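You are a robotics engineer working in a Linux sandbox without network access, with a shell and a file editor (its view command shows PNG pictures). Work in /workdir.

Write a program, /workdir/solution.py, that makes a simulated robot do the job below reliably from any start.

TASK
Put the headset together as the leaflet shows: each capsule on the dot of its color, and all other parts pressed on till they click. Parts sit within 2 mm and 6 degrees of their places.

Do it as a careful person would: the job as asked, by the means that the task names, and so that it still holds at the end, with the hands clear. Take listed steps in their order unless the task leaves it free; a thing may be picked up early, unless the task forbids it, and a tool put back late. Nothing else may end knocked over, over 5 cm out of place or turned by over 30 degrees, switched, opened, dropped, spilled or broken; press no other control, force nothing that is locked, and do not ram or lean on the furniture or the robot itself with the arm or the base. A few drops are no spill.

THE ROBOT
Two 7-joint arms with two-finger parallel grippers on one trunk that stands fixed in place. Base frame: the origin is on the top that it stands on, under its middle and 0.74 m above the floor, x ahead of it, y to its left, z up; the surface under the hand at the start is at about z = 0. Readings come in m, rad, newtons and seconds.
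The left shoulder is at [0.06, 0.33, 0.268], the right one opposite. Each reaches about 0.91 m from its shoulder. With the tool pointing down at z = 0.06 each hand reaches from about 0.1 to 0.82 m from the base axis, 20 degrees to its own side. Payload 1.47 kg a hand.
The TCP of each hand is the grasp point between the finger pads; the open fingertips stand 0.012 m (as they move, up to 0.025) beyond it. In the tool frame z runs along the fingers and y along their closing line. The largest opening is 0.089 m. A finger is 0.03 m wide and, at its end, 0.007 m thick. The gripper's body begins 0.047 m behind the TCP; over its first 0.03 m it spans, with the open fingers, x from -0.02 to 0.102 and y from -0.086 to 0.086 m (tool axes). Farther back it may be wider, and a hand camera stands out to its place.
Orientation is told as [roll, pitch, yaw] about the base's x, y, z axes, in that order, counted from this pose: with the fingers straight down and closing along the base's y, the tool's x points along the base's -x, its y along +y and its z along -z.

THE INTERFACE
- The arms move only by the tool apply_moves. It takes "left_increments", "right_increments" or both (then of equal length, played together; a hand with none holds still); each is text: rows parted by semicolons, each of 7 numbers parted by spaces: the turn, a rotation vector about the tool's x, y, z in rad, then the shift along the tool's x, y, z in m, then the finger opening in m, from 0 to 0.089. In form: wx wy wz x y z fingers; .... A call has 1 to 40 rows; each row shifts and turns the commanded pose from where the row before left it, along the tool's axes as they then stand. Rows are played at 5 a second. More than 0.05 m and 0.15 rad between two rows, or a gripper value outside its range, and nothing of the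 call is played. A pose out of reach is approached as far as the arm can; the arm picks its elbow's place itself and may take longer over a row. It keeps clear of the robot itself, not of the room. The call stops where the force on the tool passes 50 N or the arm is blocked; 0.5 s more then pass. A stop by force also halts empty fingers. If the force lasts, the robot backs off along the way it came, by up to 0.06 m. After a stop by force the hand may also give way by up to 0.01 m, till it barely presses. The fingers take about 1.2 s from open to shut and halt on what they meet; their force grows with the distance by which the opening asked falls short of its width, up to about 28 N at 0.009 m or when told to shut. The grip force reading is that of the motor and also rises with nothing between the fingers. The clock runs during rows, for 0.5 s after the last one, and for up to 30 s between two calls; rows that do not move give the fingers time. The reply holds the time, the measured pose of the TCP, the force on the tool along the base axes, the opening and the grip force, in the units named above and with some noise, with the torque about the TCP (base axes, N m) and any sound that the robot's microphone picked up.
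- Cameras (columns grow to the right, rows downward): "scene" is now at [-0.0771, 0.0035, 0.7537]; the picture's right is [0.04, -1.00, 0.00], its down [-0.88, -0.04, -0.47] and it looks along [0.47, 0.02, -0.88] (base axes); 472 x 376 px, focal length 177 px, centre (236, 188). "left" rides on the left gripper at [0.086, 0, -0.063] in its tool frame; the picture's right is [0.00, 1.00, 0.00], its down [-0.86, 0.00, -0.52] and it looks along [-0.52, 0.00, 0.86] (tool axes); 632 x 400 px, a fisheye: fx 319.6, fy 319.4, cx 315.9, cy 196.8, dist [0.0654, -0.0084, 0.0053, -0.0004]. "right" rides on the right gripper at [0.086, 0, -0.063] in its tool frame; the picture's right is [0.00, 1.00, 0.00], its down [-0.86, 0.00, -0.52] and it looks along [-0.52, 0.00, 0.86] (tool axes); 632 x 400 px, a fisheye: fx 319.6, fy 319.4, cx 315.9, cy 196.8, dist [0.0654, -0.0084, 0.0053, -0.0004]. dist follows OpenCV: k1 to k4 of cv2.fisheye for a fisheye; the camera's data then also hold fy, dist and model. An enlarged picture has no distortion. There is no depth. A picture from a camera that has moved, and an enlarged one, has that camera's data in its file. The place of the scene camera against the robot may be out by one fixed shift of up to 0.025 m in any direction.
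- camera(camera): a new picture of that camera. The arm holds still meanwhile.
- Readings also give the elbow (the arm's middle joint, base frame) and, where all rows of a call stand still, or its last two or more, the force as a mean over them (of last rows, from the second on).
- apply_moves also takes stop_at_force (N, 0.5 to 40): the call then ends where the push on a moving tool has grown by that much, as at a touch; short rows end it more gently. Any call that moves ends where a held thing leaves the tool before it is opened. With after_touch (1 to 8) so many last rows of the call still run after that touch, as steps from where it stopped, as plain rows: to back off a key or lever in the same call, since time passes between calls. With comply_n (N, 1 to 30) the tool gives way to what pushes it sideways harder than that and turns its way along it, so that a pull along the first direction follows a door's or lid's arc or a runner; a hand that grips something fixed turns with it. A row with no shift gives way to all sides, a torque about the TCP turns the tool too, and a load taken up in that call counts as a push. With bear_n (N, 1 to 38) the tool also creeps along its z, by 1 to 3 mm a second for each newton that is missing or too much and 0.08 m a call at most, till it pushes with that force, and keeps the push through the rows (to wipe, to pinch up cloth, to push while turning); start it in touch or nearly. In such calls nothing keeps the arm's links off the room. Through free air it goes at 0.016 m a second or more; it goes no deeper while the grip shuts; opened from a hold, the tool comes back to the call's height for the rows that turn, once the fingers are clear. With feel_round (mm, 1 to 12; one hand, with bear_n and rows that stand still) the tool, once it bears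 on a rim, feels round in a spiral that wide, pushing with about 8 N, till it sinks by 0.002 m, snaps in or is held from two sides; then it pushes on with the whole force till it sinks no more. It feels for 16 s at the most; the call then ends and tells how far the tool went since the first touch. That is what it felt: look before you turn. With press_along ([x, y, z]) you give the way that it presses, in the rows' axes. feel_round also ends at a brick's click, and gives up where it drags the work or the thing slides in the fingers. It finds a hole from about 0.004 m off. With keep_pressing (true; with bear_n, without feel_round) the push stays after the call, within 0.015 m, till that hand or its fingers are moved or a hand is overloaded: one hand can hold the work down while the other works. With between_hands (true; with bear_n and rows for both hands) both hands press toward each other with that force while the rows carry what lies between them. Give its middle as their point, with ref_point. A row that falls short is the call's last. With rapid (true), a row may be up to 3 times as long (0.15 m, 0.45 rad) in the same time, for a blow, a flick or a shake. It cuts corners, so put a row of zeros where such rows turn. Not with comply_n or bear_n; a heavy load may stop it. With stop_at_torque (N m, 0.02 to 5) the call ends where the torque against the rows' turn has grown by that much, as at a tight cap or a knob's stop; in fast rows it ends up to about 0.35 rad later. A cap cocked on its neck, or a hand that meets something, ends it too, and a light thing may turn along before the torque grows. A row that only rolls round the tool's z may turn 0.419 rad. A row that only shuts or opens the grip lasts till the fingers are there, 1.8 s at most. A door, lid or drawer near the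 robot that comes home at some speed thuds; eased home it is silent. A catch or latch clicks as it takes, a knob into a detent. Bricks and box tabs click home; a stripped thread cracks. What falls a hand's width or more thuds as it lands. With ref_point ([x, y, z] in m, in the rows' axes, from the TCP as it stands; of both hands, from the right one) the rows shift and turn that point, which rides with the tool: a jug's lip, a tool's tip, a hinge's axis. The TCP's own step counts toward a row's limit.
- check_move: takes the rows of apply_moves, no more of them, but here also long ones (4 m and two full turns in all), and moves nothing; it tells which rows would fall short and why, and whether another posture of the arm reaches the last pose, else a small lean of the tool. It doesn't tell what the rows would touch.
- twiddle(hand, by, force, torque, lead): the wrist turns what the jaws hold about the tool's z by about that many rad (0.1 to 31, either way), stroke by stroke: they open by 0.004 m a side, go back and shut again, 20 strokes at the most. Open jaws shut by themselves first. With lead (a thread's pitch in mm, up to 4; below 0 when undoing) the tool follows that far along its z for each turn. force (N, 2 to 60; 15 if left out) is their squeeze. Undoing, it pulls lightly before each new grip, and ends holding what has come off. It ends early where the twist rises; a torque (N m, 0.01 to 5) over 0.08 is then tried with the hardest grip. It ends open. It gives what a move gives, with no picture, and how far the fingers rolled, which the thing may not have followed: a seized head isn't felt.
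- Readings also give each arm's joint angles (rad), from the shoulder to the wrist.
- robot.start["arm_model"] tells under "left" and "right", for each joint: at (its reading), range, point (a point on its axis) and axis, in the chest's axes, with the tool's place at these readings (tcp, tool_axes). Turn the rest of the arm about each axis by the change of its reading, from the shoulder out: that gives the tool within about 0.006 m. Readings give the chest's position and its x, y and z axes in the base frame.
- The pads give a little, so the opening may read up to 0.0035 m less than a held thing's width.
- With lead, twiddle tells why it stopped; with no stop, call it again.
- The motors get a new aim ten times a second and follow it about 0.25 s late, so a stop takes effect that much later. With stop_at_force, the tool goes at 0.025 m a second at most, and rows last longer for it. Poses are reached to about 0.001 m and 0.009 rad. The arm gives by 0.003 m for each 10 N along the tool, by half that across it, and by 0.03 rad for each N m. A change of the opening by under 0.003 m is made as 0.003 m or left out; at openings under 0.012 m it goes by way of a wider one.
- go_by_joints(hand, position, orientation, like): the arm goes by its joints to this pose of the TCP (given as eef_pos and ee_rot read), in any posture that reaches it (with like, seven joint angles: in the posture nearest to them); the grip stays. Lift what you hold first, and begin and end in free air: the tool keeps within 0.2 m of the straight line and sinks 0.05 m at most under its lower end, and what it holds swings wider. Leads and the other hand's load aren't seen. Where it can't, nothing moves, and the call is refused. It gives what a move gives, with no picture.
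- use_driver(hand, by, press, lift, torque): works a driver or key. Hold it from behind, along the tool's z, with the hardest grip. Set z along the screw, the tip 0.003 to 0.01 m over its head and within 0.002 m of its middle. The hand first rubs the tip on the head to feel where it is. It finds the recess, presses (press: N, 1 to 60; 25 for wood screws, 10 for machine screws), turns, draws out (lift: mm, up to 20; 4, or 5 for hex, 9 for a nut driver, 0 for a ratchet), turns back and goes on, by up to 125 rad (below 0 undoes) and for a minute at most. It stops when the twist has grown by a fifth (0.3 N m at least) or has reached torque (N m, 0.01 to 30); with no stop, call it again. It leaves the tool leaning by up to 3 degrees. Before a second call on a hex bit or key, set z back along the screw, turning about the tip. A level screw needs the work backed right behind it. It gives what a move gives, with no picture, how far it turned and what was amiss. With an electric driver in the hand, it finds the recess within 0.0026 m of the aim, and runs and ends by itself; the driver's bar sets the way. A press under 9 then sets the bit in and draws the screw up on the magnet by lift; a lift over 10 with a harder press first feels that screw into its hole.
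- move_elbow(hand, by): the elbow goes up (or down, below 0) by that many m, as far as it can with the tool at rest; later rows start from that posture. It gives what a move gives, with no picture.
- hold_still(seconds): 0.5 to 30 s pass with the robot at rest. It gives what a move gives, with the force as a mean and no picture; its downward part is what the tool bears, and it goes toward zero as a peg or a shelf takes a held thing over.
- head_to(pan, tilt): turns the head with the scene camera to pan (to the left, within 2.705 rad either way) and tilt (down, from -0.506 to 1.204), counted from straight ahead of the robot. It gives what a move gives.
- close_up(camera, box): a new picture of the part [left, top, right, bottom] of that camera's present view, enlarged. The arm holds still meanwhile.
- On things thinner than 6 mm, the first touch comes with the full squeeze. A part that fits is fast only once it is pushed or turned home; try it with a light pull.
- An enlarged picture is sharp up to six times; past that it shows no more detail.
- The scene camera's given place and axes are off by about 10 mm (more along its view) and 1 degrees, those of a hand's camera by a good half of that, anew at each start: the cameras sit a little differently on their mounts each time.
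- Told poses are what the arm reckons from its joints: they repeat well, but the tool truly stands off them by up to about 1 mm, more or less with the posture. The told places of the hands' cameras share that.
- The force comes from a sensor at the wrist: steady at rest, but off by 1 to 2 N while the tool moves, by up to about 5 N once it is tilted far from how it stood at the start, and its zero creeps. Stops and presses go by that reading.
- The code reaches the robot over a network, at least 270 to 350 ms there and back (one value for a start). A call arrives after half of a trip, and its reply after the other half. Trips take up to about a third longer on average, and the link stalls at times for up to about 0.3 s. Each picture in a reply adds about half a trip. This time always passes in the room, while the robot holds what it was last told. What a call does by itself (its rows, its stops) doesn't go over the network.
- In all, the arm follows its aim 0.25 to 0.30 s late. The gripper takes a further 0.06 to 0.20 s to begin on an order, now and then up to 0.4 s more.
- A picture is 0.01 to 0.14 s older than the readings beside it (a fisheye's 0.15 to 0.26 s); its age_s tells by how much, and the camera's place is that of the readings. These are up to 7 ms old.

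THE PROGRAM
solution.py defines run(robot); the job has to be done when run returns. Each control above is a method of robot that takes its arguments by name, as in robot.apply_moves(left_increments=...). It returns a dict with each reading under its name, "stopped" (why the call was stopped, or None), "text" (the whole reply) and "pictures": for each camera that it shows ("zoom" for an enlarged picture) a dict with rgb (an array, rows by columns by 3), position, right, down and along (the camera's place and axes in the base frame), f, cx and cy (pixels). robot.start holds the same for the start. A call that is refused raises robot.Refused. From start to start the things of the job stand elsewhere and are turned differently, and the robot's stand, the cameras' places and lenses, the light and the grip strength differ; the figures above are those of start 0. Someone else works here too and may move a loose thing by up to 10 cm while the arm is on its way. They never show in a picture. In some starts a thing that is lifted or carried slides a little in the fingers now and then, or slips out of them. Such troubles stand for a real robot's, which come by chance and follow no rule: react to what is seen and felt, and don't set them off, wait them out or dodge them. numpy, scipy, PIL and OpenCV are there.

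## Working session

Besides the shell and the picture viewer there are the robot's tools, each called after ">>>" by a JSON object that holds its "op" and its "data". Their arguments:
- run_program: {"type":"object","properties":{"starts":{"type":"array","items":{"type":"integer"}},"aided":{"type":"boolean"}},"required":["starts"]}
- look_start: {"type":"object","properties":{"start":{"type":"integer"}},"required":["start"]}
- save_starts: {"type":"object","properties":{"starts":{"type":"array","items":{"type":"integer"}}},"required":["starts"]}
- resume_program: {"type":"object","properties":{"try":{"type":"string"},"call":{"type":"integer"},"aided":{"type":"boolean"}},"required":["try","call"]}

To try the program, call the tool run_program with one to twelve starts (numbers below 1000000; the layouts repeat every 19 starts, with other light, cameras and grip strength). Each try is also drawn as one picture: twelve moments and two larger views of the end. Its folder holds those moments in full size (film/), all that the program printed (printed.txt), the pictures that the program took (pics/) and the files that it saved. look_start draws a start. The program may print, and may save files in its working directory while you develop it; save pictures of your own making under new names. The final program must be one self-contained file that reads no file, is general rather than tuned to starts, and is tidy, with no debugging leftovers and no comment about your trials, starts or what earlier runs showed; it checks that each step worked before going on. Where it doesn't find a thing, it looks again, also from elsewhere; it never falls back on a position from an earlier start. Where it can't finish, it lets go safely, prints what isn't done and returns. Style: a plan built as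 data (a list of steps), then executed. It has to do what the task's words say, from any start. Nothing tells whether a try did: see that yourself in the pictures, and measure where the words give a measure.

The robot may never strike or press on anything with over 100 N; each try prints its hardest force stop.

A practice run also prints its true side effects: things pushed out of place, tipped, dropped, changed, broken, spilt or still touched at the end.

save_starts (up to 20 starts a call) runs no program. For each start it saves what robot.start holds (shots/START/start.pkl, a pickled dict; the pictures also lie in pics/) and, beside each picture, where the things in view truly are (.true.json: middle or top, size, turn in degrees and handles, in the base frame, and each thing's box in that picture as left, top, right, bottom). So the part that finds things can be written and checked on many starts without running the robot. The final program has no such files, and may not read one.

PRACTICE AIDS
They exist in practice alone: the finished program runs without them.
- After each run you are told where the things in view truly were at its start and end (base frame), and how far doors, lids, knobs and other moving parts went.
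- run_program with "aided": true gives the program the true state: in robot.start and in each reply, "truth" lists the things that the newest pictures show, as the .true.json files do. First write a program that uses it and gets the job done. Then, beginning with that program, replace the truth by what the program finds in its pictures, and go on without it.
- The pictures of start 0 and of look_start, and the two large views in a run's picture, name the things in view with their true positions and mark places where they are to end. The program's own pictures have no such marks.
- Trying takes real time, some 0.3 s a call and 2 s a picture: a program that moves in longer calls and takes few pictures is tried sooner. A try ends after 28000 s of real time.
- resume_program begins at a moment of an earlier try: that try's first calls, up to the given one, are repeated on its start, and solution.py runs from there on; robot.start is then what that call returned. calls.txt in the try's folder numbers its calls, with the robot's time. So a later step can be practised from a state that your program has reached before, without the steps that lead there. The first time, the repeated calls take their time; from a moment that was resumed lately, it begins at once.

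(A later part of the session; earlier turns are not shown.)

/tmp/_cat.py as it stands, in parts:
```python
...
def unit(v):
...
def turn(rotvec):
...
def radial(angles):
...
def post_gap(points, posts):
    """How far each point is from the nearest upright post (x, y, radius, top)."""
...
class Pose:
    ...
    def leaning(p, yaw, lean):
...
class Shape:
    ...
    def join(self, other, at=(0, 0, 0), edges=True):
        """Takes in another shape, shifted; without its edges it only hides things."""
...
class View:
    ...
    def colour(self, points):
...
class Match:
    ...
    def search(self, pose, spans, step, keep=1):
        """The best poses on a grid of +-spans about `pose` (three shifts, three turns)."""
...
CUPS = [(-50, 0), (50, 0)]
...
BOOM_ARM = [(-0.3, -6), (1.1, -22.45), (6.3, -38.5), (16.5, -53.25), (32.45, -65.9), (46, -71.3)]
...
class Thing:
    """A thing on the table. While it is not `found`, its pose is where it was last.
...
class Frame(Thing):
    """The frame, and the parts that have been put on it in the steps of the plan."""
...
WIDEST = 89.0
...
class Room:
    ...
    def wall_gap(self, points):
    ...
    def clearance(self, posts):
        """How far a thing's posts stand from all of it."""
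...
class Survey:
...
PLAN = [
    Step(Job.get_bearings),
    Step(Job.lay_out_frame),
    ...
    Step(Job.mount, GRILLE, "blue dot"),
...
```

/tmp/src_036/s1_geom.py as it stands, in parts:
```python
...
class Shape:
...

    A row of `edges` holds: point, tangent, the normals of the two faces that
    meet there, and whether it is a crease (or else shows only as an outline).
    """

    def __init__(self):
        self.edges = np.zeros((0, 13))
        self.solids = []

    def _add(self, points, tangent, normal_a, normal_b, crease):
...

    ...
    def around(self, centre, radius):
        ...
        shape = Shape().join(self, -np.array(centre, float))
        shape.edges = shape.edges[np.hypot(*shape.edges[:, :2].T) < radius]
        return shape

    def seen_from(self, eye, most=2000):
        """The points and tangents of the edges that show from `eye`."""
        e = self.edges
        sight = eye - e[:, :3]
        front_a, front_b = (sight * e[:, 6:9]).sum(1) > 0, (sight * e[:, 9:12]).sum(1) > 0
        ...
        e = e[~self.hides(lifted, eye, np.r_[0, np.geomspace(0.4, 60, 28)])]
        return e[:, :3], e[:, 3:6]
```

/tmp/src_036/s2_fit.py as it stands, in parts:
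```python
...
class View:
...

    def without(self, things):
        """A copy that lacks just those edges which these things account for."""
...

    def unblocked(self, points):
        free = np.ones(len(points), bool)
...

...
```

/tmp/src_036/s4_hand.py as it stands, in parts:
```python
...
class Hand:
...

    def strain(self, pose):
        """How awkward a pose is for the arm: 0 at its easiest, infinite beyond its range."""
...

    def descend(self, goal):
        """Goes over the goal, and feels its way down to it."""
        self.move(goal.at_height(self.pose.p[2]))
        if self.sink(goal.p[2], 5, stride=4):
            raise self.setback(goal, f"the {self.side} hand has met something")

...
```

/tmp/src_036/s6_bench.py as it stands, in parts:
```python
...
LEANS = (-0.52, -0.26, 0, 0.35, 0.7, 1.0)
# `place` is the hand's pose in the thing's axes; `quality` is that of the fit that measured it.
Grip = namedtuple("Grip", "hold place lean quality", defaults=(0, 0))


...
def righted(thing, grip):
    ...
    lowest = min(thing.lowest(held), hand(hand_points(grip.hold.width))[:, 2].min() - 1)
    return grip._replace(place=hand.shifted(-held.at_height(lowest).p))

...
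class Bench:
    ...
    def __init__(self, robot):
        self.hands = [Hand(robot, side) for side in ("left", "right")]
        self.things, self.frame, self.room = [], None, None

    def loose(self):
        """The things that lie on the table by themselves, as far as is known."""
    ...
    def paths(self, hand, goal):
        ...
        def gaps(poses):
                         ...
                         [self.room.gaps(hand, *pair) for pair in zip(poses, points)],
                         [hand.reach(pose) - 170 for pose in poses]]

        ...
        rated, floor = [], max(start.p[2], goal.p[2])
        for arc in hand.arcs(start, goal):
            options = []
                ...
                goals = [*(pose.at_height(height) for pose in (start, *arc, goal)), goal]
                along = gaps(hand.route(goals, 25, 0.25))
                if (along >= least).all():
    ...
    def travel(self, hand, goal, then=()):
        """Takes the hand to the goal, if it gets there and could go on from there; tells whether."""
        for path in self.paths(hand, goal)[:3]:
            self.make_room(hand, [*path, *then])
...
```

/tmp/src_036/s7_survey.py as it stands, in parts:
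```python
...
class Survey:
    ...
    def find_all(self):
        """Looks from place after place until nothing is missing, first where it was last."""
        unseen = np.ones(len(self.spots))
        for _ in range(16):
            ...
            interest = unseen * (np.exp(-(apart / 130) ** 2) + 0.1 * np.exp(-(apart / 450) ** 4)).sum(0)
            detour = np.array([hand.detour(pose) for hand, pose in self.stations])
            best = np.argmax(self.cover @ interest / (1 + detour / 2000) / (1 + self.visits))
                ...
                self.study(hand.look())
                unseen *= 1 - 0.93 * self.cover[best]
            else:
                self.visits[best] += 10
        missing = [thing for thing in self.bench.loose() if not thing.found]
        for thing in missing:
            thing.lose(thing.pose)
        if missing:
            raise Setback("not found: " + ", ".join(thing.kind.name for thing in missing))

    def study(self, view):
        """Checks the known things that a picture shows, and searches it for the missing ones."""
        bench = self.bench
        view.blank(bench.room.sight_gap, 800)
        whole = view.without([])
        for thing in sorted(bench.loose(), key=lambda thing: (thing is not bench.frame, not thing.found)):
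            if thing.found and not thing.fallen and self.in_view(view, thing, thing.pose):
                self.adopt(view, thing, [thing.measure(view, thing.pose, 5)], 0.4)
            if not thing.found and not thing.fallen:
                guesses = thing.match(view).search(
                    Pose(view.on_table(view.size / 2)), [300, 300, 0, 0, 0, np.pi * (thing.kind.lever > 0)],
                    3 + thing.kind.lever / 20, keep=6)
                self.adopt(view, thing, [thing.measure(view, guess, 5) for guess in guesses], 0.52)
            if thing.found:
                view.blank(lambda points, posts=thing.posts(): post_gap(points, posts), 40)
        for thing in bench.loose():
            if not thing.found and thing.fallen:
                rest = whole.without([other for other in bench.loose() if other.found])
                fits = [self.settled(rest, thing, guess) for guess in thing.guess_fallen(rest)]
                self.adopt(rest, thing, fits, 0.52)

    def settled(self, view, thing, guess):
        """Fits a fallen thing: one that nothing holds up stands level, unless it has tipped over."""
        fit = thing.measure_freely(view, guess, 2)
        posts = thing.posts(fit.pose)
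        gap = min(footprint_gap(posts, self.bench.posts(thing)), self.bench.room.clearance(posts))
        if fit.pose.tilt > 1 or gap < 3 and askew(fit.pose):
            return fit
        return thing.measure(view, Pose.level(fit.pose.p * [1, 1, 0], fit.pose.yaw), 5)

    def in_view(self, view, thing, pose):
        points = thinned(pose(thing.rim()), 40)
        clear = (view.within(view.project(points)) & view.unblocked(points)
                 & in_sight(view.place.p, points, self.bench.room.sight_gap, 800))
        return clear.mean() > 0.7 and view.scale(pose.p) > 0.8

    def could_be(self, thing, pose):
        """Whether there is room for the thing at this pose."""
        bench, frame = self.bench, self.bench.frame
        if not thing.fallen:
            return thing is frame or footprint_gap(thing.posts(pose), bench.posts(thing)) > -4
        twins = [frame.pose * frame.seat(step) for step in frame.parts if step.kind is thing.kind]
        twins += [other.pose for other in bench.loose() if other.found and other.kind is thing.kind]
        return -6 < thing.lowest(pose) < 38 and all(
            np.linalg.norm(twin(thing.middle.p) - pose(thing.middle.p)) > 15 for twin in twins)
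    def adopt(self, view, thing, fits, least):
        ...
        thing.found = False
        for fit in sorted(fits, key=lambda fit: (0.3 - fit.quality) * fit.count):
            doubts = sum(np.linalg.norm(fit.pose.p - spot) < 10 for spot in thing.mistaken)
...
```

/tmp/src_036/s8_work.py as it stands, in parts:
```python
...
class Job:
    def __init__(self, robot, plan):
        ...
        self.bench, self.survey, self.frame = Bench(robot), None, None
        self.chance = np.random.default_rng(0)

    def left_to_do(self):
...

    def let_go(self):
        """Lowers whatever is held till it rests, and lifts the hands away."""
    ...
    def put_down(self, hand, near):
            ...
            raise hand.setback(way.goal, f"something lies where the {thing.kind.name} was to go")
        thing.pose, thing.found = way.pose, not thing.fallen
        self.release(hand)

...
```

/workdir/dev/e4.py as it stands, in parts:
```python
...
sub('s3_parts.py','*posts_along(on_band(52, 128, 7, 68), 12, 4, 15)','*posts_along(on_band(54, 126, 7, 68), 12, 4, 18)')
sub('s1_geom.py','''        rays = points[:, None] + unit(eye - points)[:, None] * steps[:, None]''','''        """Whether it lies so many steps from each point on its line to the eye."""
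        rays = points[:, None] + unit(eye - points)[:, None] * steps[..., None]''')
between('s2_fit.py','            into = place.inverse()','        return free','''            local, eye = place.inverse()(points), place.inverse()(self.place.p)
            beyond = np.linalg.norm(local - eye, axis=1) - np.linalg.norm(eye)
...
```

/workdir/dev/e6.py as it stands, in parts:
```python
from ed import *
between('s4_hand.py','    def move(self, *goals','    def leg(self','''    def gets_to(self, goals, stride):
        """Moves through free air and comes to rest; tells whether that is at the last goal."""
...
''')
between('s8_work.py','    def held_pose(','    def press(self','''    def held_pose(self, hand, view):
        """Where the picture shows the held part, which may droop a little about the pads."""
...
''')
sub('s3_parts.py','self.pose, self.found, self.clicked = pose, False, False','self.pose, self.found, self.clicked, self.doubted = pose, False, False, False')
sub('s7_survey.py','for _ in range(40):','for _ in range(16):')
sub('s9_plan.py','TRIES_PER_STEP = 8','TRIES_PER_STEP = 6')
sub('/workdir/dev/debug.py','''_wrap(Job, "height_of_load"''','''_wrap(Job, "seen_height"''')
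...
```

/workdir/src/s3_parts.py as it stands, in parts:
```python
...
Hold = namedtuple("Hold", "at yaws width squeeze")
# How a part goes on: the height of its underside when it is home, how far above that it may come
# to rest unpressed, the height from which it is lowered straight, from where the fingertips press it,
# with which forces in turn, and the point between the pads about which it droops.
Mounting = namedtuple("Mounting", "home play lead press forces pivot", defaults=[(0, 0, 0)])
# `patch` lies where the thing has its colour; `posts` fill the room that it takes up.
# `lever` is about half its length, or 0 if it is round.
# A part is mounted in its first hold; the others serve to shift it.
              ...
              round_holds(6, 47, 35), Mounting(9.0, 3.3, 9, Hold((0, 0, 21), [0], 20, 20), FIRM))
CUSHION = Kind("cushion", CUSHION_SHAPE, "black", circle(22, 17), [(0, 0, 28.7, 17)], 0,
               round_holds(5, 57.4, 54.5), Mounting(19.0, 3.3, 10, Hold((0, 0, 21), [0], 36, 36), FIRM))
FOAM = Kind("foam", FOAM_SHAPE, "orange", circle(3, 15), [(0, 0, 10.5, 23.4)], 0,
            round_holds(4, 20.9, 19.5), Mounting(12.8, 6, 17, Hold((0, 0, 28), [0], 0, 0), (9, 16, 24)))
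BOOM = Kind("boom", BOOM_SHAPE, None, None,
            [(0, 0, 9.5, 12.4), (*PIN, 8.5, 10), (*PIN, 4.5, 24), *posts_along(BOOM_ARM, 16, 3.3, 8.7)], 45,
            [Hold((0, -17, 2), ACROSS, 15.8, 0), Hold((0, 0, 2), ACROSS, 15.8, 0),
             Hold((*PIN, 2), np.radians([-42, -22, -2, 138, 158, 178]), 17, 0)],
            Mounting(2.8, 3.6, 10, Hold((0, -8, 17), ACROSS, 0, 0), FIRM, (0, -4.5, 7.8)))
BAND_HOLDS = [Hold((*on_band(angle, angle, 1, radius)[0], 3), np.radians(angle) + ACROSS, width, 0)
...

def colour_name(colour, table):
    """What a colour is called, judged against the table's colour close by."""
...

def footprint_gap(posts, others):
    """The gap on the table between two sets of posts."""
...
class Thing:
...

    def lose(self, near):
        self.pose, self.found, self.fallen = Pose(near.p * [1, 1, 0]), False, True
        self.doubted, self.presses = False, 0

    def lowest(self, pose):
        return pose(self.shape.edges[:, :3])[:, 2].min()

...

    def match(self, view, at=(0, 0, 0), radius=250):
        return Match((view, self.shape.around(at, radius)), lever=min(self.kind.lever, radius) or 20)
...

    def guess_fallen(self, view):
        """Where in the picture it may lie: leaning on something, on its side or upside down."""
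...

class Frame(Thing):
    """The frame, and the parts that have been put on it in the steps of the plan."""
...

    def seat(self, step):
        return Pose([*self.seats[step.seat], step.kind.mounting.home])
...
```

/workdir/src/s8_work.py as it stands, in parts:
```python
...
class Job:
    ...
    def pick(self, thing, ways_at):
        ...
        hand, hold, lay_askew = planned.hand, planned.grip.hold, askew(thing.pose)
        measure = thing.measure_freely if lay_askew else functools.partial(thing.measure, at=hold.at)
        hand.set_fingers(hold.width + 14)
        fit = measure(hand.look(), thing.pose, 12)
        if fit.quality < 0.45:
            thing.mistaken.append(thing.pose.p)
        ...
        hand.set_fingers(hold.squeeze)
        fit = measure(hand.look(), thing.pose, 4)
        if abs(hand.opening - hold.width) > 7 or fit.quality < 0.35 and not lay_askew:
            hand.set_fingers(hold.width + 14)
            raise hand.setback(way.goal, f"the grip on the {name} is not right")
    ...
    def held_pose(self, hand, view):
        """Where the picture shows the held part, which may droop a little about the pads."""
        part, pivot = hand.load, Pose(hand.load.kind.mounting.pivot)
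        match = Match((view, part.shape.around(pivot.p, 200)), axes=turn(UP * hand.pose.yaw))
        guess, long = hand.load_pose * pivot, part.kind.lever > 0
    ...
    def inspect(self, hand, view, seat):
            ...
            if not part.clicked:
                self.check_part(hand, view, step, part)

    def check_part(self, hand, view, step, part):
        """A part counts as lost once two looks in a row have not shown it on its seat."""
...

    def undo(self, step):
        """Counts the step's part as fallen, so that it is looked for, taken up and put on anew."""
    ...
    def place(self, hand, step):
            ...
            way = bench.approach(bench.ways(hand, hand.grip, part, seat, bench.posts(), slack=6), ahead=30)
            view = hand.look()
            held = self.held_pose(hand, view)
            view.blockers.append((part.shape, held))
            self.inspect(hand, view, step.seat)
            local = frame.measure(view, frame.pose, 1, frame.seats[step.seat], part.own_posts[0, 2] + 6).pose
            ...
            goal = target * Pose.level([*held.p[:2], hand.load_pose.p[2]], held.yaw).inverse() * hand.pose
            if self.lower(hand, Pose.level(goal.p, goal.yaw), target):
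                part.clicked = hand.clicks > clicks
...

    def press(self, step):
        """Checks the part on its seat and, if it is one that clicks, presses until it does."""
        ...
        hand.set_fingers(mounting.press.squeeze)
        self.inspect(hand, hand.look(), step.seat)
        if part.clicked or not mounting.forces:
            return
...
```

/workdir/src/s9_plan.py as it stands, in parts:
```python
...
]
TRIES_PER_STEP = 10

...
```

```bash
cd /workdir/dev; cat > /tmp/e1.py <<'EOF'
from ed import *
# --- squash
sub('s1_geom.py','''    meet there, and whether it is a crease (or else shows only as an outline).
    """

    def __init__(self):
        self.edges = np.zeros((0, 13))
        self.solids = []
''','''    meet there, and whether it is a crease (or else shows only as an outline).
    The matrix `squash` deforms all that shows of it.
    """

    def __init__(self):
        self.edges, self.solids, self.squash = np.zeros((0, 13)), [], np.eye(3)
''')
sub('s1_geom.py','''        shape.edges = shape.edges[np.hypot(*shape.edges[:, :2].T) < radius]
''','''        shape.edges, shape.squash = shape.edges[np.hypot(*shape.edges[:, :2].T) < radius], self.squash
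''')
sub('s1_geom.py','''        e = self.edges
        sight''','''        e, eye = self.edges, np.linalg.solve(self.squash, eye)
        sight''')
sub('s1_geom.py','return e[:, :3], e[:, 3:6]','return e[:, :3] @ self.squash, e[:, 3:6] @ self.squash')
between('s3_parts.py','# How a part goes on','# `patch` lies','''# How a part goes on: the height of its underside when it is home, how far above that it may come
# to rest unpressed, the height from which it is lowered straight, from where the fingertips press
# it, with which forces in turn, the opening at which a soft part is round enough to go on, and
# the point between the pads about which it droops.
Mounting = namedtuple("Mounting", "home play lead press forces ease pivot", defaults=(None, (0, 0, 0)))
''')
between('s3_parts.py','CUSHION = Kind','BOOM = Kind','''CUSHION = Kind("cushion", CUSHION_SHAPE, "black", circle(22, 17), [(0, 0, 28.7, 17)], 0,
               round_holds(5, 57.4, 49),
               Mounting(19.0, 3.3, 10, Hold((0, 0, 21), [0], 36, 36), FIRM, ease=53.5))
FOAM = Kind("foam", FOAM_SHAPE, "orange", circle(3, 15), [(0, 0, 10.5, 23.4)], 0,
            round_holds(4, 20.9, 16),
            Mounting(12.8, 6, 17, Hold((0, 0, 28), [0], 0, 0), (9, 16, 24), ease=19.5))
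''')
sub('s3_parts.py','FIRM, (0, -4.5, 7.8)))','FIRM, pivot=(0, -4.5, 7.8)))')
sub('s3_parts.py','''    def match(self, view''','''    def squeezed(self, grip, opening):
        """A copy whose shape is as flat as the fingers make it, if it is soft."""
        flat, across = copy.copy(self), grip.place.R[:, 1]
        if self.kind.mounting and self.kind.mounting.ease:
            flat.shape = copy.copy(self.shape)
            flat.shape.squash = np.eye(3) - np.outer(across, across) * max(0, 0.975 - opening / grip.hold.width)
        return flat

    def match(self, view''')

# --- hand
sub('s4_hand.py','''    def strain(self, pose):''','''    def slack(self, pose):
        """How far the wrist could still come in before the arm is folded up."""
        reach = self.reach(pose)
        return min(reach - 170, math.hypot(reach - 76, pose(WRIST)[2] - 291) - 134)

    def strain(self, pose):''')
sub('s4_hand.py','''    def descend(self, goal):
        """Goes over the goal, and feels its way down to it."""
        self.move(goal.at_height(self.pose.p[2]))
        if self.sink(goal.p[2], 5, stride=4):
''','''    def gets_down_to(self, height, force, stride=1.5):
        """Sinks on past a first touch, which may be no more than the sensor's unrest."""
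        return any(not self.sink(height, force, stride) or self.pose.p[2] < height + 1.5 for _ in range(2))

    def descend(self, goal):
        """Goes over the goal, and feels its way down to it."""
        self.move(goal.at_height(self.pose.p[2]))
        if not self.gets_down_to(goal.p[2], 5, stride=4):
''')

# --- paths
sub('s6_bench.py','[hand.reach(pose) - 170 for pose in poses]]','[hand.slack(pose) for pose in poses]]')
between('s6_bench.py','        for arc in hand.arcs(start, goal):','                along = gaps','''        firsts = [Pose.level(start.p, start.yaw), start][start.tilt < 0.3:]
        for arc, first in itertools.product(hand.arcs(start, goal), firsts):
            options = []
            for height in (floor, *(height for height in (floor + 25, 200, 340) if height > floor)):
                goals = [*(pose.at_height(height) for pose in (first, *arc, goal)), goal]
''')
sub('s6_bench.py','for path in self.paths(hand, goal)[:3]:','for path in self.paths(hand, goal)[:4]:')

# --- survey
between('s7_survey.py','        unseen = np.ones(len(self.spots))','            detour = np.array','''        unseen = {thing: np.ones(len(self.spots)) for thing in self.bench.things}
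        for _ in range(16):
            missing = [thing for thing in self.bench.loose() if not thing.found]
            if not missing:
                return
            interest = 0
            for thing in missing:
                apart = np.linalg.norm(self.spots - thing.pose.p, axis=1)
                interest += unseen[thing] * (np.exp(-(apart / 130) ** 2) + 0.1 * np.exp(-(apart / 450) ** 4))
''')
sub('s7_survey.py','''                unseen *= 1 - 0.93 * self.cover[best]
''','''                for thing in missing:
                    unseen[thing] *= 1 - 0.93 * self.cover[best]
''')
sub('s9_plan.py','TRIES_PER_STEP = 10','TRIES_PER_STEP = 20')

# --- work
between('s8_work.py','        measure = thing.measure_freely if','        if fit.quality < 0.45:','''
        def measure(seen, reach):
            if lay_askew:
                return seen.measure_freely(hand.look(), thing.pose, reach)
            return seen.measure(hand.look(), thing.pose, reach, hold.at)

        hand.set_fingers(hold.width + 14)
        fit = measure(thing, 12)
''')
sub('s8_work.py','''        fit = measure(hand.look(), thing.pose, 4)
        if abs(hand.opening - hold.width) > 7 or fit.quality < 0.35 and not lay_askew:
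''','''        thing.pose = way.pose
        fit = measure(thing.squeezed(way.grip, hand.opening), 4)
        shut_on_it = max(hold.width - 10, hold.squeeze - 2) < hand.opening < hold.width + 7
        if not shut_on_it or fit.quality < 0.35 and not lay_askew:
''')
sub('s8_work.py','''        part, pivot = hand.load, Pose(hand.load.kind.mounting.pivot)
''','''        part, pivot = hand.load.squeezed(hand.grip, hand.opening), Pose(hand.load.kind.mounting.pivot)
''')
between('s8_work.py','    def check_part(self','    def undo(self','''    def shows_on_seat(self, view, step):
        """A part that does not click has no other check, so it has to show more clearly."""
        seat, clicks = self.frame.pose * self.frame.seat(step), bool(step.kind.mounting.forces)
        view.blockers.append((FRAME.shape, self.frame.pose))
        fit = self.frame.parts[step].measure(view, seat.shifted(UP * clicks), 4, radius=32)
        view.blockers.pop()
        return fit.quality > (0.35 if clicks else 0.55) and math.hypot(*(fit.pose.p - seat.p)[:2]) < 2.5

    def check_part(self, hand, view, step):
        """A part counts as lost once two looks in a row have not shown it on its seat."""
        part = self.frame.parts[step]
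        doubted, part.doubted = part.doubted, not self.shows_on_seat(view, step)
        if part.doubted and doubted:
            self.undo(step)
            raise Setback(f"the {part.kind.name} is not on the {step.seat}")
        if part.doubted:
            raise hand.setback(hand.pose, f"the {part.kind.name} does not show clearly on the {step.seat}")

''')
sub('s8_work.py','self.check_part(hand, view, step, part)','self.check_part(hand, view, step)')
between('s8_work.py','            if self.lower(hand, Pose.level','    def press(self','''            lower = self.lower_soft if part.kind.mounting.ease else self.lower_hard
            hand.line_up(Pose.level(goal.p + UP * part.kind.mounting.lead, goal.yaw))
            if lower(hand, Pose.level(goal.p, goal.yaw), target):
                part.clicked = hand.clicks > clicks
                frame.note(step, part)
                self.release(hand)
                return
            hand.rise(HOVER)
        raise hand.setback(goal, f"the {part.kind.name} does not go onto the {step.seat}")

    def lower_hard(self, hand, goal, target):
        """Tells whether a hard part goes down onto its seat; it hops about on the rim to find it.

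        The arm moves in whole millimetres, so each hop also leans the hand a little.
        """
        mounting = hand.load.kind.mounting
        for spread in np.linspace(0, 0.6, 14):
            hand.sink(goal.p[2] + 0.8 * bool(mounting.forces), 4)
            if hand.pose.p[2] - goal.p[2] < mounting.play:
                return True
            above = hand.pose.shifted(UP * 3)
            dither = self.chance.normal(0, [spread, spread, 0, 0.007, 0.007, 0])
            aim = target.nudged(dither) * target.inverse() * goal
            hand.play([above, *[aim.at_height(above.p[2])] * 3])
        return False

    def lower_soft(self, hand, goal, target):
        """Tells whether a soft part goes down onto its seat, in a grip so light that it is round.

        On a rim it gives no touch, but rides up in the fingers. It may as well slide down by itself.
        """
        part = hand.load
        hand.load = None
        hand.set_fingers(part.kind.mounting.ease)
        hand.gets_down_to(goal.p[2] + 0.8, 4)
        match = part.squeezed(hand.grip, hand.opening).match(hand.look())
        seen, = match.search(hand.load_pose.shifted(UP * 7), [1, 1, 9, 0, 0, 0], 0.5)
        hand.load = part
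        if seen.p[2] - target.p[2] < part.kind.mounting.play:
            return True
        hand.set_fingers(hand.grip.hold.squeeze)
        return False

''')
sub('s8_work.py','''        self.inspect(hand, hand.look(), step.seat)
        if part.clicked''','''        view = hand.look()
        if part.doubted or not self.shows_on_seat(view, step):
            self.inspect(hand, view, step.seat)
        if part.clicked''')
EOF
PYTHONPATH=. python3 /tmp/e1.py; grep -n "height" ../runs/036_start*/log.txt | awk '{print $1,$4,$5,$6,$7,$8,$9}' | sed 's/..\/runs\///' | head -60
```

```text
036_start39/log.txt:221:[561s 19.9 (by hand 19.9)  
036_start43/log.txt:139:[302s 19.9 (by hand 19.9)  
036_start43/log.txt:166:[357s 19.9 (by hand 19.9)  
036_start43/log.txt:221:[504s 13.1 (by hand 14.1)  
036_start47/log.txt:282:[586s 19.9 (by hand 19.9)  
036_start47/log.txt:322:[680s 20.5 (by hand 19.5)  
036_start47/log.txt:392:[827s 13.3 (by hand 12.8)  
036_start48/log.txt:239:[476s 19.6 (by hand 20.6)  
036_start48/log.txt:268:[532s 20.0 (by hand 20.5)  
036_start48/log.txt:366:[738s 14.1 (by hand 13.6)  
036_start50/log.txt:165:[327s 18.9 (by hand 20.9)  
036_start50/log.txt:194:[382s 19.9 (by hand 19.9)  
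036_start50/log.txt:275:[549s 13.1 (by hand 13.6)  
036_start57/log.txt:225:[472s 20.4 (by hand 19.9)  
036_start57/log.txt:272:[568s 21.4 (by hand 20.4)  
036_start57/log.txt:326:[692s 13.8 (by hand 13.8)  
036_start59/log.txt:154:[330s 19.1 (by hand 20.6)  
036_start59/log.txt:182:[403s 28.6 (by hand 29.6)  
036_start59/log.txt:241:[534s 22.7 (by hand 22.7)  
036_start59/log.txt:251:[551s 19.7 (by hand 20.2)  
036_start59/log.txt:340:[749s 13.7 (by hand 13.2)  
036_start71/log.txt:193:[453s 19.6 (by hand 20.1)  
036_start71/log.txt:221:[514s 19.0 (by hand 19.5)  
036_start71/log.txt:296:[708s 12.9 (by hand 13.4)  
036_start72/log.txt:143:[297s 19.2 (by hand 20.7)  
036_start72/log.txt:171:[366s 19.4 (by hand 19.9)  
036_start72/log.txt:237:[505s 15.1 (by hand 14.6)  
036_start73/log.txt:183:[402s 20.7 (by hand 20.2)  
036_start73/log.txt:211:[458s 20.3 (by hand 20.3)  
036_start73/log.txt:269:[597s 13.7 (by hand 13.2)  
036_start74/log.txt:185:[391s 19.8 (by hand 20.3)  
036_start74/log.txt:213:[461s 19.4 (by hand 19.9)  
036_start74/log.txt:281:[649s 13.0 (by hand 13.5)  
036_start75/log.txt:170:[382s 20.0 (by hand 21.0)  
```

```bash
cd /workdir/dev; cat > /tmp/e2.py <<'EOF'
from ed import *
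sub('s8_work.py','''        shut_on_it = max(hold.width - 10, hold.squeeze - 2) < hand.opening < hold.width + 7
        if not shut_on_it or fit.quality < 0.35 and not lay_askew:
''','''        if abs(hand.opening - hold.width) > 9 or fit.quality < 0.35 and not lay_askew:
''')
between('s8_work.py','    def shows_on_seat(self','        if part.doubted and doubted','''    def clarity_on_seat(self, view, step):
        """How clearly the picture shows the step's part on its seat: 0 to 1."""
        seat = self.frame.pose * self.frame.seat(step)
        view.blockers.append((FRAME.shape, self.frame.pose))
        fit = self.frame.parts[step].measure(view, seat.shifted(UP * bool(step.kind.mounting.forces)), 4, radius=32)
        view.blockers.pop()
        return fit.quality * (math.hypot(*(fit.pose.p - seat.p)[:2]) < 2.5)

    def check_part(self, hand, view, step):
        """A part counts as lost once two looks in a row have not shown it on its seat.

        One that does not click has no other check, so it has to show more clearly.
        """
        part, least = self.frame.parts[step], 0.35 if step.kind.mounting.forces else 0.55
        doubted, part.doubted = part.doubted, self.clarity_on_seat(view, step) < least
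''')
sub('s8_work.py','if part.doubted or not self.shows_on_seat(view, step):','if part.doubted or self.clarity_on_seat(view, step) < 0.55:')
between('s8_work.py','        On a rim it gives no touch','    def press(self','''        On a rim it gives no touch, but rides up in the fingers. If it slides down out of them
        instead, the look before pressing tells where it is.
        """
        try:
            hand.set_fingers(hand.load.kind.mounting.ease)
            hand.gets_down_to(goal.p[2] + 0.8, 4)
        except Setback:
            if hand.load:
                raise
            return True
        if self.seen_height(hand) - target.p[2] < hand.load.kind.mounting.play:
            return True
        hand.set_fingers(hand.grip.hold.squeeze)
        return False

    def seen_height(self, hand):
        match = hand.load.squeezed(hand.grip, hand.opening).match(hand.look())
        return match.search(hand.load_pose.shifted(UP * 7), [1, 1, 9, 0, 0, 0], 0.5)[0].p[2]

''')

# --- colours
between('s3_parts.py','def colour_name(colour, table):','def footprint_gap','''def passes_for(colour, shades):
    """Whether shades, given as shares of the table's colour, could go by this name."""
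    red, green, blue = np.moveaxis(shades, -1, 0)
    yellowness = (green - blue) / np.maximum(red - blue, 0.01)
    return {"blue": red < 0.8 * blue,
            "red": (blue < 0.78 * red) & (yellowness < 0.28),
            "orange": (blue < 0.35 * red) & (abs(yellowness - 0.4) < 0.11),
            "black": shades.max(-1) < 0.48,
            "grey": (green > 0.38) & (shades.min(-1) > 0.73 * shades.max(-1))}[colour]


''')
EOF
PYTHONPATH=. python3 /tmp/e2.py; cat sl.py; python3 fall.py 'boom' 035_start38 035_start52 035_start53 035_start54 035_start55 035_start40
```

```text
import json,cv2,numpy as np,glob,pickle,time,itertools
def load(path):
    j=json.load(open(path+'.json'))
    for k in('position','right','down','along','dist'):
        if k in j:j[k]=np.array(j[k])
    j['rgb']=cv2.imread(path+'.png')[:,:,::-1].copy()
    return j
_src=''.join(open(f).read() for f in sorted(glob.glob('/workdir/src/s*.py')))
open('/tmp/_cat.py','w').write(_src)
exec(compile(_src,'/tmp/_cat.py','exec'),globals())
exec(open('/workdir/dev/dbg.py').read(),globals())
def data(s):
    log=json.load(open(f'/workdir/runs/020_start{s}/log.json'))
    pics=sorted(glob.glob(f'/workdir/runs/020_start{s}/pics/*zoom.png'))[1:]
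    return [(l,load(p[:-4])) for l,p in zip(log,pics)]
from layouts import layoutTraceback (most recent call last):
  File "/workdir/dev/fall.py", line 30, in <module>
    for r,n,k,tag,q,p in events(run):
                         ~~~~~~^^^^^
  File "/workdir/dev/fall.py", line 5, in events
    r=Run(run); L=open(r.dir+'/log.txt').read().split('\n'); out=[]; fallen=set()
  File "/workdir/dev/ov.py", line 7, in __init__
    s.dir=glob.glob(f'/workdir/runs/{name}')[0]; s.V=json.load(open(s.dir+'/views.json'))
                                                               ~~~~^^^^^^^^^^^^^^^^^^^^^
FileNotFoundError: [Errno 2] No such file or directory: '/workdir/runs/035_start55/views.json'
```

```bash
cd /workdir/dev; cat > /tmp/t1.py <<'EOF'
import sys; sys.path.insert(0,'/workdir/dev')
from ov import *
import os
def lit(v):
    px=v.image[::4,::4].reshape(-1,3); pale=px[px.min(1)>0.4*px.max(1)]
    return np.median(pale[pale.sum(1)>np.median(pale.sum(1))],0)
from collections import defaultdict
S=defaultdict(list)
for d in sorted(glob.glob('/workdir/runs/03[06]_start*')):
    if not os.path.exists(d+'/views.json'): continue
    r=Run(d.split('/')[-1])
    for n,e in r.V.items():
        fs=[f for f in e['fits'] if f[0] in KINDS and f[0]!='frame' and abs(f[1][2])<.5 and f[3]>.55 and f[2][2][2]>.99]
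        if not fs or e['hand'][0][2]<200: continue
        v=r.view(int(n))
        for f in fs:
            k=KINDS[f[0]]; p=Pose(f[1],np.array(f[2]))
            patch=k.patch if k.patch is not None else np.c_[BOOM_ARM,[8.8]*6]
            c=v.colour(p(patch)); S[f[0]].append((c/v.colour(circle(45,0)+p.p*[1,1,0]),c/lit(v),d[-8:],n))
for k,L in S.items():
    for j in (0,1):
        a=np.array([l[j] for l in L])
        print(k,j,len(a),'min',a.min(0).round(2),'max',a.max(0).round(2),{c:int(passes_for(c,a).sum()) for c in ('blue','red','orange','black','grey')})
EOF
python3 /tmp/t1.py
```

```text
blue capsule 0 60 min [0.28 0.37 0.54] max [0.62 0.71 1.  ] {'blue': 60, 'red': 0, 'orange': 0, 'black': 0, 'grey': 0}
blue capsule 1 60 min [0.14 0.17 0.21] max [0.66 0.76 1.04] {'blue': 60, 'red': 0, 'orange': 0, 'black': 5, 'grey': 0}
red capsule 0 71 min [0.65 0.32 0.23] max [1.03 0.7  0.72] {'blue': 0, 'red': 71, 'orange': 0, 'black': 0, 'grey': 0}
red capsule 1 71 min [0.45 0.17 0.09] max [1.   0.7  0.72] {'blue': 0, 'red': 71, 'orange': 0, 'black': 2, 'grey': 0}
grille 0 100 min [0.69 0.69 0.66] max [0.96 0.98 1.07] {'blue': 0, 'red': 0, 'orange': 0, 'black': 0, 'grey': 100}
grille 1 100 min [0.42 0.37 0.29] max [1.   1.04 1.09] {'blue': 0, 'red': 0, 'orange': 0, 'black': 5, 'grey': 98}
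cushion 0 120 min [0.19 0.18 0.13] max [0.36 0.38 0.41] {'blue': 0, 'red': 0, 'orange': 0, 'black': 120, 'grey': 0}
cushion 1 120 min [0.09 0.07 0.04] max [0.37 0.37 0.4 ] {'blue': 0, 'red': 0, 'orange': 0, 'black': 120, 'grey': 0}
boom 0 65 min [0.52 0.49 0.45] max [1.04 1.13 1.3 ] {'blue': 1, 'red': 0, 'orange': 0, 'black': 0, 'grey': 65}
boom 1 65 min [0.35 0.32 0.28] max [0.97 1.01 1.08] {'blue': 0, 'red': 0, 'orange': 0, 'black': 2, 'grey': 63}
foam 0 95 min [0.62 0.29 0.05] max [1.03 0.56 0.25] {'blue': 0, 'red': 0, 'orange': 95, 'black': 0, 'grey': 0}
foam 1 95 min [0.38 0.16 0.02] max [1.03 0.56 0.24] {'blue': 0, 'red': 0, 'orange': 95, 'black': 4, 'grey': 0}
```

```bash
cd /workdir/dev; cat > /tmp/e3.py <<'EOF'
from ed import *
sub('s3_parts.py','''            "grey": (green > 0.38) & (shades.min(-1) > 0.73 * shades.max(-1))}[colour]''',
'''            "grey": (green > 0.38) & (shades.min(-1) > 0.73 * shades.max(-1)),
            None: red >= 0}[colour]''')
between('s3_parts.py','    def guess_fallen(self','class Frame','''    def guess_fallen(self, view, near, spans, step, keep):
        """How it may lie near a point: leaning on something, on its side or upside down."""
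        match, lever = self.match(view, self.middle.p), self.kind.lever
        if lever:
            tilts = [(0, 0, 0), *(radial(np.arange(4) * np.pi / 2) * 13 / lever), (0, np.pi, 0)]
        else:
            tilts, match.lever = [(0, tilt, 0) for tilt in (0, 0.35, 0.7, 1.57, 2.44, 2.79, np.pi)], 7
        for tilt in tilts:
            lying = Pose(R=turn(tilt)) * self.middle.inverse()
            start = Pose([*near[:2], spans[2] - self.lowest(lying)], lying.R)
            turns = np.pi * (lever > 0 or 0 < tilt[1] < np.pi)
            for pose in match.search(start, [*spans, 0, 0, turns], step + lever / 20, keep):
                yield pose * self.middle.inverse()

    def at_rest(self, pose, eye):
        """The like pose flat on the table, on one side or another, in the same line of sight."""
        tip = unit(np.cross(UP, pose.R[:, 2])) * (round(pose.tilt / (np.pi / 2)) * np.pi / 2 - pose.tilt)
        pose = (pose * self.middle).nudged(np.r_[0, 0, 0, tip]) * self.middle.inverse()
        sight = pose(self.middle.p) - eye
        return pose.shifted(-sight * self.lowest(pose) / sight[2])

    def has_its_colour(self, view, pose):
        table = view.colour(circle(45, 0) + pose.p * [1, 1, 0])
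        return not self.kind.colour or passes_for(self.kind.colour, view.colour(pose(self.kind.patch)) / table)


''')
sub('s3_parts.py','''    def seat(self, step):''','''    def lose(self, near):
        """It is too wide to tip over."""
        super().lose(near)
        self.fallen = False

    def seat(self, step):''')
between('s2_fit.py','    def without(self, things):','    def unblocked(self','''    def shades(self):
        """The picture's colours as shares of the well-lit table's."""
        pixels = self.image[::4, ::4].reshape(-1, 3)
        pale = pixels[pixels.min(1) >= min(0.4, np.max(pixels.min(1) / pixels.max(1))) * pixels.max(1)]
        return self.image / np.median(pale[pale.sum(1) >= np.median(pale.sum(1))], axis=0)

    def only(self, mask, others):
        """A copy with just the edges in and round the mask that the other things don't account for."""
        rest, free = copy.copy(self), cv2.dilate(mask.astype(np.float32), np.ones((9, 9)))
        for thing in others:
            pixels = self.project(thing.pose(self.outline(thing.shape, thing.pose, 6000)[0]))
            for x, y in pixels[self.within(pixels)].round().astype(int).tolist():
                cv2.circle(free, (x, y), round(min(3, 1.5 * self.scale(thing.pose.p))), 0, -1)
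        rest._fields = {0: self._fields[0] * free[..., None]}
        return rest

''')
between('s7_survey.py','    def study(self, view):','    def in_view(self','''    def study(self, view):
        """Checks the known things that a picture shows, and searches it for the missing ones."""
        bench, middle = self.bench, view.on_table(view.size / 2)
        view.blank(bench.room.sight_gap, 800)
        whole = copy.copy(view)
        for thing in sorted(bench.loose(), key=lambda thing: (thing is not bench.frame, not thing.found)):
            if thing.found and not thing.fallen and self.in_view(view, thing, thing.pose):
                self.adopt(view, thing, [thing.measure(view, thing.pose, 5)], 0.4)
            if not thing.found and not thing.fallen:
                spans, step = [300, 300, 0, 0, 0, np.pi * (thing.kind.lever > 0)], 3 + thing.kind.lever / 20
                guesses = thing.match(view).search(Pose(middle), spans, step, keep=6)
                self.adopt(view, thing, [thing.measure(view, guess, 5) for guess in guesses], 0.52)
            if thing.found:
                view.blank(lambda points, posts=thing.posts(): post_gap(points, posts), 40)
        for thing in bench.loose():
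            if not thing.found and thing.fallen:
                self.find_fallen(whole, thing, middle, [300, 300, 0], 3)

    def examine(self, thing):
        """Looks at a fallen thing from close by, and into one of its faces, to tell how it lies."""
        bench, posts, ways = self.bench, self.bench.posts(thing), []
        middle = Pose(thing.pose(thing.middle.p))
        for hand, yaw, lean in itertools.product(bench.hands, np.arange(24) * np.pi / 12, LEANS[1:4]):
            place = (Pose.leaning((0, 0, 0), yaw, lean) * Pose([-10, 0, 96])).shifted(-UP * HOVER)
            sight = (place * hand.camera).R[:, 2]
            hidden = post_gap(middle.p - np.outer([20, 30, 40], sight), posts).min() < 5
            cost = (bench.cost(hand, middle * place, WIDEST, posts) + 4 * lean + 3 * hidden
                    - 5 * min(abs(sight @ thing.pose.R[:, 2]), 0.6) + bench.chance.uniform(0, 1.5))
            ways.append(Way(cost, hand, Grip(None, place), middle))
        hand = bench.approach([way for way in ways if way.cost < np.inf]).hand
        hand.set_fingers(WIDEST)
        view = hand.look()
        view.blank(bench.room.sight_gap, 800)
        self.find_fallen(view, thing, middle.p, [24, 24, 12], 2.4)
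        if not thing.found:
            thing.mistaken.append(thing.pose.p)
        thing.fallen = not thing.found or askew(thing.pose)

    def find_fallen(self, view, thing, near, spans, step):
        others = [other for other in self.bench.loose() if other.found and other is not thing]
        rest = view.only(passes_for(thing.kind.colour, view.shades()), others)
        rest.blockers = view.blockers + [(other.shape, other.pose) for other in others
                                         if np.linalg.norm(other.pose.p - near) < 200 > spans[0]]
        fits = [fit for guess in thing.guess_fallen(rest, near, spans, step, keep=3)
                for fit in self.settled(rest, thing, guess)]
        self.adopt(rest, thing, fits, 0.52)

    def settled(self, view, thing, guess):
        """Fits for a fallen thing: flat on the table and, where something may hold it up, as it is."""
        free = thing.measure_freely(view, guess, 2)
        posts = thing.posts(free.pose)
        gap = min(footprint_gap(posts, self.bench.posts(thing)), self.bench.room.clearance(posts))
        if askew(free.pose) and (gap < 3 or thing.kind.lever and free.pose.tilt > 1):
            yield free._replace(quality=free.quality - 0.04)
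        yield thing.measure(view, thing.at_rest(free.pose, view.place.p), 3)

''')
sub('s7_survey.py','''        return -6 < thing.lowest(pose) < 38 and all(''','''        return -6 < thing.lowest(pose) < 38 and bench.room.wall_gap(pose.p) > -70 and all(''')
sub('s7_survey.py','''        twins += [other.pose for other in bench.loose() if other.found and other.kind is thing.kind]''',
'''        twins += [other.pose for other in bench.loose() if other.found and other.kind is thing.kind]''')
sub('s7_survey.py','(0.3 - fit.quality) * fit.count','(0.4 - fit.quality) * fit.count')
sub('s6_bench.py','''        self.things, self.frame, self.room = [], None, None
''','''        self.things, self.frame, self.room = [], None, None
        self.chance = np.random.default_rng(0)
''')
sub('s8_work.py','''        self.chance = np.random.default_rng(0)
''','')
sub('s8_work.py','self.chance.normal','self.bench.chance.normal')
between('s8_work.py','            if hand.load:\n                self.put_down','    def let_go(self','''            if hand.load:
                hand.load.fallen |= hand.load is not self.frame
                self.put_down(hand, hand.load_pose if self.frame.found else hand.load.pose)
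        for _ in range(6):
            if self.survey:
                self.survey.find_all()
            thing = next((thing for thing in self.bench.things if thing.fallen and thing in self.bench.loose()), None)
            if not thing:
                return
            self.survey.examine(thing)
            if thing.found and thing.fallen:
                self.put_down(self.pick(thing, functools.partial(self.bench.rescues, thing)), thing.pose)
        raise Setback(f"the {thing.kind.name} does not stand upright yet")

''')
sub('s8_work.py','''        thing.pose, thing.found = way.pose, not thing.fallen
''','''        thing.pose = way.pose
''')
EOF
PYTHONPATH=. python3 /tmp/e3.py; grep -n "def put_down" -A14 ../src/s8_work.py
```

```text
181:    def put_down(self, hand, near):
182-        bench, thing = self.bench, hand.load
183-        way = bench.approach([
184-            way._replace(cost=way.cost + np.linalg.norm(pose.p - near.p) / 20
185-                         + abs(wrap(pose.yaw - near.yaw)) * thing.kind.lever / 12)
186-            for pose in itertools.islice(bench.free_places(thing, near), 30)
187-            for way in bench.ways(hand, hand.grip, thing, pose, bench.posts(), slack=6)])
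188-        hand.sink(way.goal.p[2] - 1, 4, stride=2.5)
189-        if hand.load_pose.p[2] > 12:
190-            raise hand.setback(way.goal, f"something lies where the {thing.kind.name} was to go")
191-        thing.pose = way.pose
192-        self.release(hand)
193-
194-    def held_pose(self, hand, view):
195-        """Where the picture shows the held part, which may droop a little about the pads."""
```

```bash
cd /workdir/dev; cat > /tmp/e4.py <<'EOF'
from ed import *
sub('s6_bench.py','''# `place` is the hand's pose in the thing's axes; `quality` is that of the fit that measured it.
Grip = namedtuple("Grip", "hold place lean quality", defaults=(0, 0))''','''# `place` is the hand's pose in the thing's axes; `quality` is that of the fit that measured it.
# For a thing held askew those are the axes of an upright one, in which it has the pose `askew`.
Grip = namedtuple("Grip", "hold place lean quality askew", defaults=(0, 0, Pose()))''')
sub('s6_bench.py','''    return grip._replace(place=hand.shifted(-held.at_height(lowest).p))''','''    foot = held.at_height(lowest).p
    return grip._replace(place=hand.shifted(-foot), askew=held.shifted(-foot))''')
sub('s8_work.py','''        thing.pose = way.pose
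        self.release(hand)''','''        thing.pose = way.pose * hand.grip.askew
        self.release(hand)''')
between('s8_work.py','        for _ in range(6):\n            if self.survey','            self.survey.examine','''        if not self.survey:
            return
        for _ in range(6):
            self.survey.find_all()
            thing = next((thing for thing in self.bench.loose() if thing.fallen), None)
            if not thing:
                return
''')
EOF
PYTHONPATH=. python3 /tmp/e4.py
cat > exam.py <<'EOF'
"""Offline test of the close look at fallen things against hand labels."""
import sys,re; sys.path.insert(0,'/workdir/dev')
from fall import *
LAB={'035_start38':'9U 25F 36S 40U 47L 63U 66N 68U 119L 122U 125L 157S 177S 180F 183S 186U 195F 199F 205F 208S 211U 213U 221L 224U 226U 237L 240U 254N',
'035_start52':'12F 43F 52U 73L 76U 87F 107F','035_start53':'8S 11S 115S 118U 127U 131U 139L 145L 148U 155F 157F','035_start54':'16S 20S 48S 71S 78N','036_start75':'34F 35F','036_start39':'52U 54U 61U 64S 67U 69U'}
class R0:
    walls=[]
    def sight_gap(s,p): return np.full(p.shape[:-1],1000.)
    wall_gap=sight_gap
    def clearance(s,p): return 1000
def state(r,n):
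    fr=Frame(Pose()); fr.seats.update({'blue dot':CUPS[0],'red dot':CUPS[1]}); fr.found=True
    for l in open(r.dir+'/log.txt'):
        m=re.search(r'picture (\d+)',l)
        if m and int(m[1])==n: break
        m=re.search(r'done: (.*)',l)
        if m:
            for st in PLAN:
                if str(st)==m[1] and st.kind: t=Thing(st.kind,Pose()); t.clicked=bool(st.kind.mounting.forces); fr.note(st,t)
    for k in range(n):
        for f in r.V.get(str(k),{'fits':[]})['fits']:
            if f[0]=='frame' and f[3]>.45: fr.pose=Pose(f[1],np.array(f[2]))
    b=Bench.__new__(Bench); b.hands=[]; b.frame=fr; b.room=R0(); b.things=[fr]
    s=Survey.__new__(Survey); s.bench=b; return s
def cls(p): return 'U' if not askew(p) else 'F' if p.tilt>2.3 else 'S' if p.tilt>1.1 else 'L'
if __name__=='__main__':
  ims=[]; bad=0; N=0
  for run_ in (sys.argv[1:] or LAB):
    r=Run(run_)
    for e in LAB[run_].split():
        n,lab=int(e[:-1]),e[-1]; v=r.view(n); k,p,q=v.fits[0]
        s=state(r,n); t=Thing(KINDS[k],p); t.fallen=True; s.bench.things.append(t); t0=time.time()
        keep=[]; s.adopt=lambda view,th,fits,least:(keep.extend(fits),Survey.adopt(s,view,th,fits,least))
        s.in_view=lambda *a:True
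        s.find_fallen(v,t,p(t.middle.p)+[5,-4,0],[24,24,12],2.4)
        c=cls(t.pose) if t.found else 'N'; best={}
        for f in sorted(keep,key=lambda f:(0.4-f.quality)*f.count): best.setdefault(cls(f.pose),f)
        bad+=c!=lab; N+=1
        print(run_[-2:],n,k,lab,c,'' if c==lab else 'XXX',f'{time.time()-t0:.1f}s',' '.join(f'{a}:{f.quality:.2f}/{f.count}' for a,f in best.items()),flush=True)
        if c!=lab: ims+= [crop(v,k,t.pose,f'{run_[-2:]}:{n} {lab}>{c}\nt{t.pose.tilt:.2f} z{t.pose.p[2]:.0f}',size=300,dots=d) for d in (0,1)]
  print(bad,'of',N)
  if ims: sheet(ims,6,out=f'/tmp/a{sys.argv[1][-2:] if sys.argv[1:] else ""}.png')
EOF
(python3 exam.py 035_start38 > /tmp/o1 2>&1 &  python3 exam.py 035_start52 035_start53 035_start54 036_start75 036_start39 > /tmp/o2 2>&1; wait); cat /tmp/o1 /tmp/o2
```

```text
Still running in the background as job /tmp/bash_jobs.1000/5082c22cbf84 (pid 8420).
```

```bash
cat /tmp/o1 /tmp/o2
```

```text
38 9 blue capsule U U  37.1s U:0.65/307 F:0.60/127 S:0.31/133
38 25 red capsule F S XXX 31.6s S:0.67/133 F:0.46/127 U:0.31/307
38 36 red capsule S S  35.0s S:0.68/305 F:0.27/144 U:0.15/283
38 40 red capsule U U  30.6s U:0.72/307 F:0.69/127 S:0.35/145
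38 47 grille L L  34.4s L:0.61/175 U:0.28/126 F:0.33/268 S:0.11/158
38 63 grille U N XXX 28.2s U:0.36/194 S:0.11/140 F:0.18/308
38 66 grille N N  29.1s U:0.22/193 F:0.17/309 S:0.14/292
38 68 grille U N XXX 28.6s U:0.19/192 S:0.14/165 F:0.13/310
38 119 grille L L  44.7s L:0.74/189 U:0.45/144 S:0.25/118 F:0.32/321
38 122 grille U U  36.4s U:0.62/194 S:0.18/166 F:0.25/308
38 125 grille L N XXX 47.1s L:0.72/188 U:0.48/165 F:0.29/319 S:0.20/267
38 157 grille S S  46.3s S:0.57/186 L:0.28/177 U:0.20/172 F:0.20/296
38 177 grille S S  44.8s S:0.56/186 U:0.17/172 F:0.22/294
38 180 grille F F  40.7s F:0.77/291 U:0.52/168 S:0.20/176
38 183 grille S N XXX 42.5s S:0.48/191 U:0.19/168 F:0.20/285
52 12 blue capsule F F  39.3s U:0.49/284 F:0.59/138 S:0.18/124
52 43 blue capsule F N XXX 34.8s U:0.46/307 F:0.51/126 S:0.30/144
52 52 red capsule U F XXX 35.3s U:0.49/301 F:0.59/121 S:0.30/124 L:0.30/301
52 73 grille L N XXX 36.5s L:0.47/184 U:0.41/171 F:0.39/320 S:0.15/265
52 76 grille U U  38.1s U:0.56/194 F:0.23/308 S:0.20/290
52 87 grille F N XXX 39.4s F:0.62/308 U:0.50/193 S:0.20/168
52 107 grille F F  35.1s F:0.69/290 U:0.39/169 S:0.26/183
53 8 blue capsule S S  24.5s S:0.61/144 F:0.29/142 U:0.20/282
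53 11 blue capsule S N XXX 16.6s S:0.52/153 F:0.26/124 U:0.19/305
53 115 blue capsule S N XXX 27.3s S:0.41/151 F:0.26/125 U:0.15/305
53 118 blue capsule U N XXX 41.5s U:0.49/307 F:0.43/127 S:0.11/123
53 127 red capsule U U  36.6s U:0.61/307 F:0.48/127 S:0.31/141
53 131 grille U N XXX 48.7s S:0.16/133 U:0.23/192 F:0.19/310
53 139 grille L N XXX 39.5s L:0.24/99 U:0.22/99 F:0.18/121 S:0.14/165
53 145 grille L N XXX 42.9s L:0.32/164 S:0.22/143 U:0.16/125 F:0.27/283
```

```bash
kill -- -$(cat /tmp/bash_jobs.1000/5082c22cbf84/pid); cd /workdir/dev; cat > /tmp/t2.py <<'EOF'
import sys; sys.path.insert(0,'/workdir/dev')
from exam import *
ims=[]
for run_,n in [('035_start38',63),('035_start38',68),('035_start38',125),('035_start53',131),('035_start53',139),('035_start53',115),('035_start52',52),('035_start38',25)]:
    r=Run(run_); v=r.view(n); k,p,q=v.fits[0]; s=state(r,n)
    m=passes_for(KINDS[k].colour,v.shades())
    a=draw(v,[(KINDS[k].shape,p),(s.bench.frame.shape,s.bench.frame.pose)],f'{run_[-2:]}:{n} q{q:.2f}')
    b=draw(v,[],''); b[~cv2.resize(m[::-1,::-1].astype('u1'),(632,632)).astype(bool)]//=4
    ims+=[a,b]
sheet(ims,4,0.62)
EOF
python3 /tmp/t2.py
```

```text
(no output)
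```

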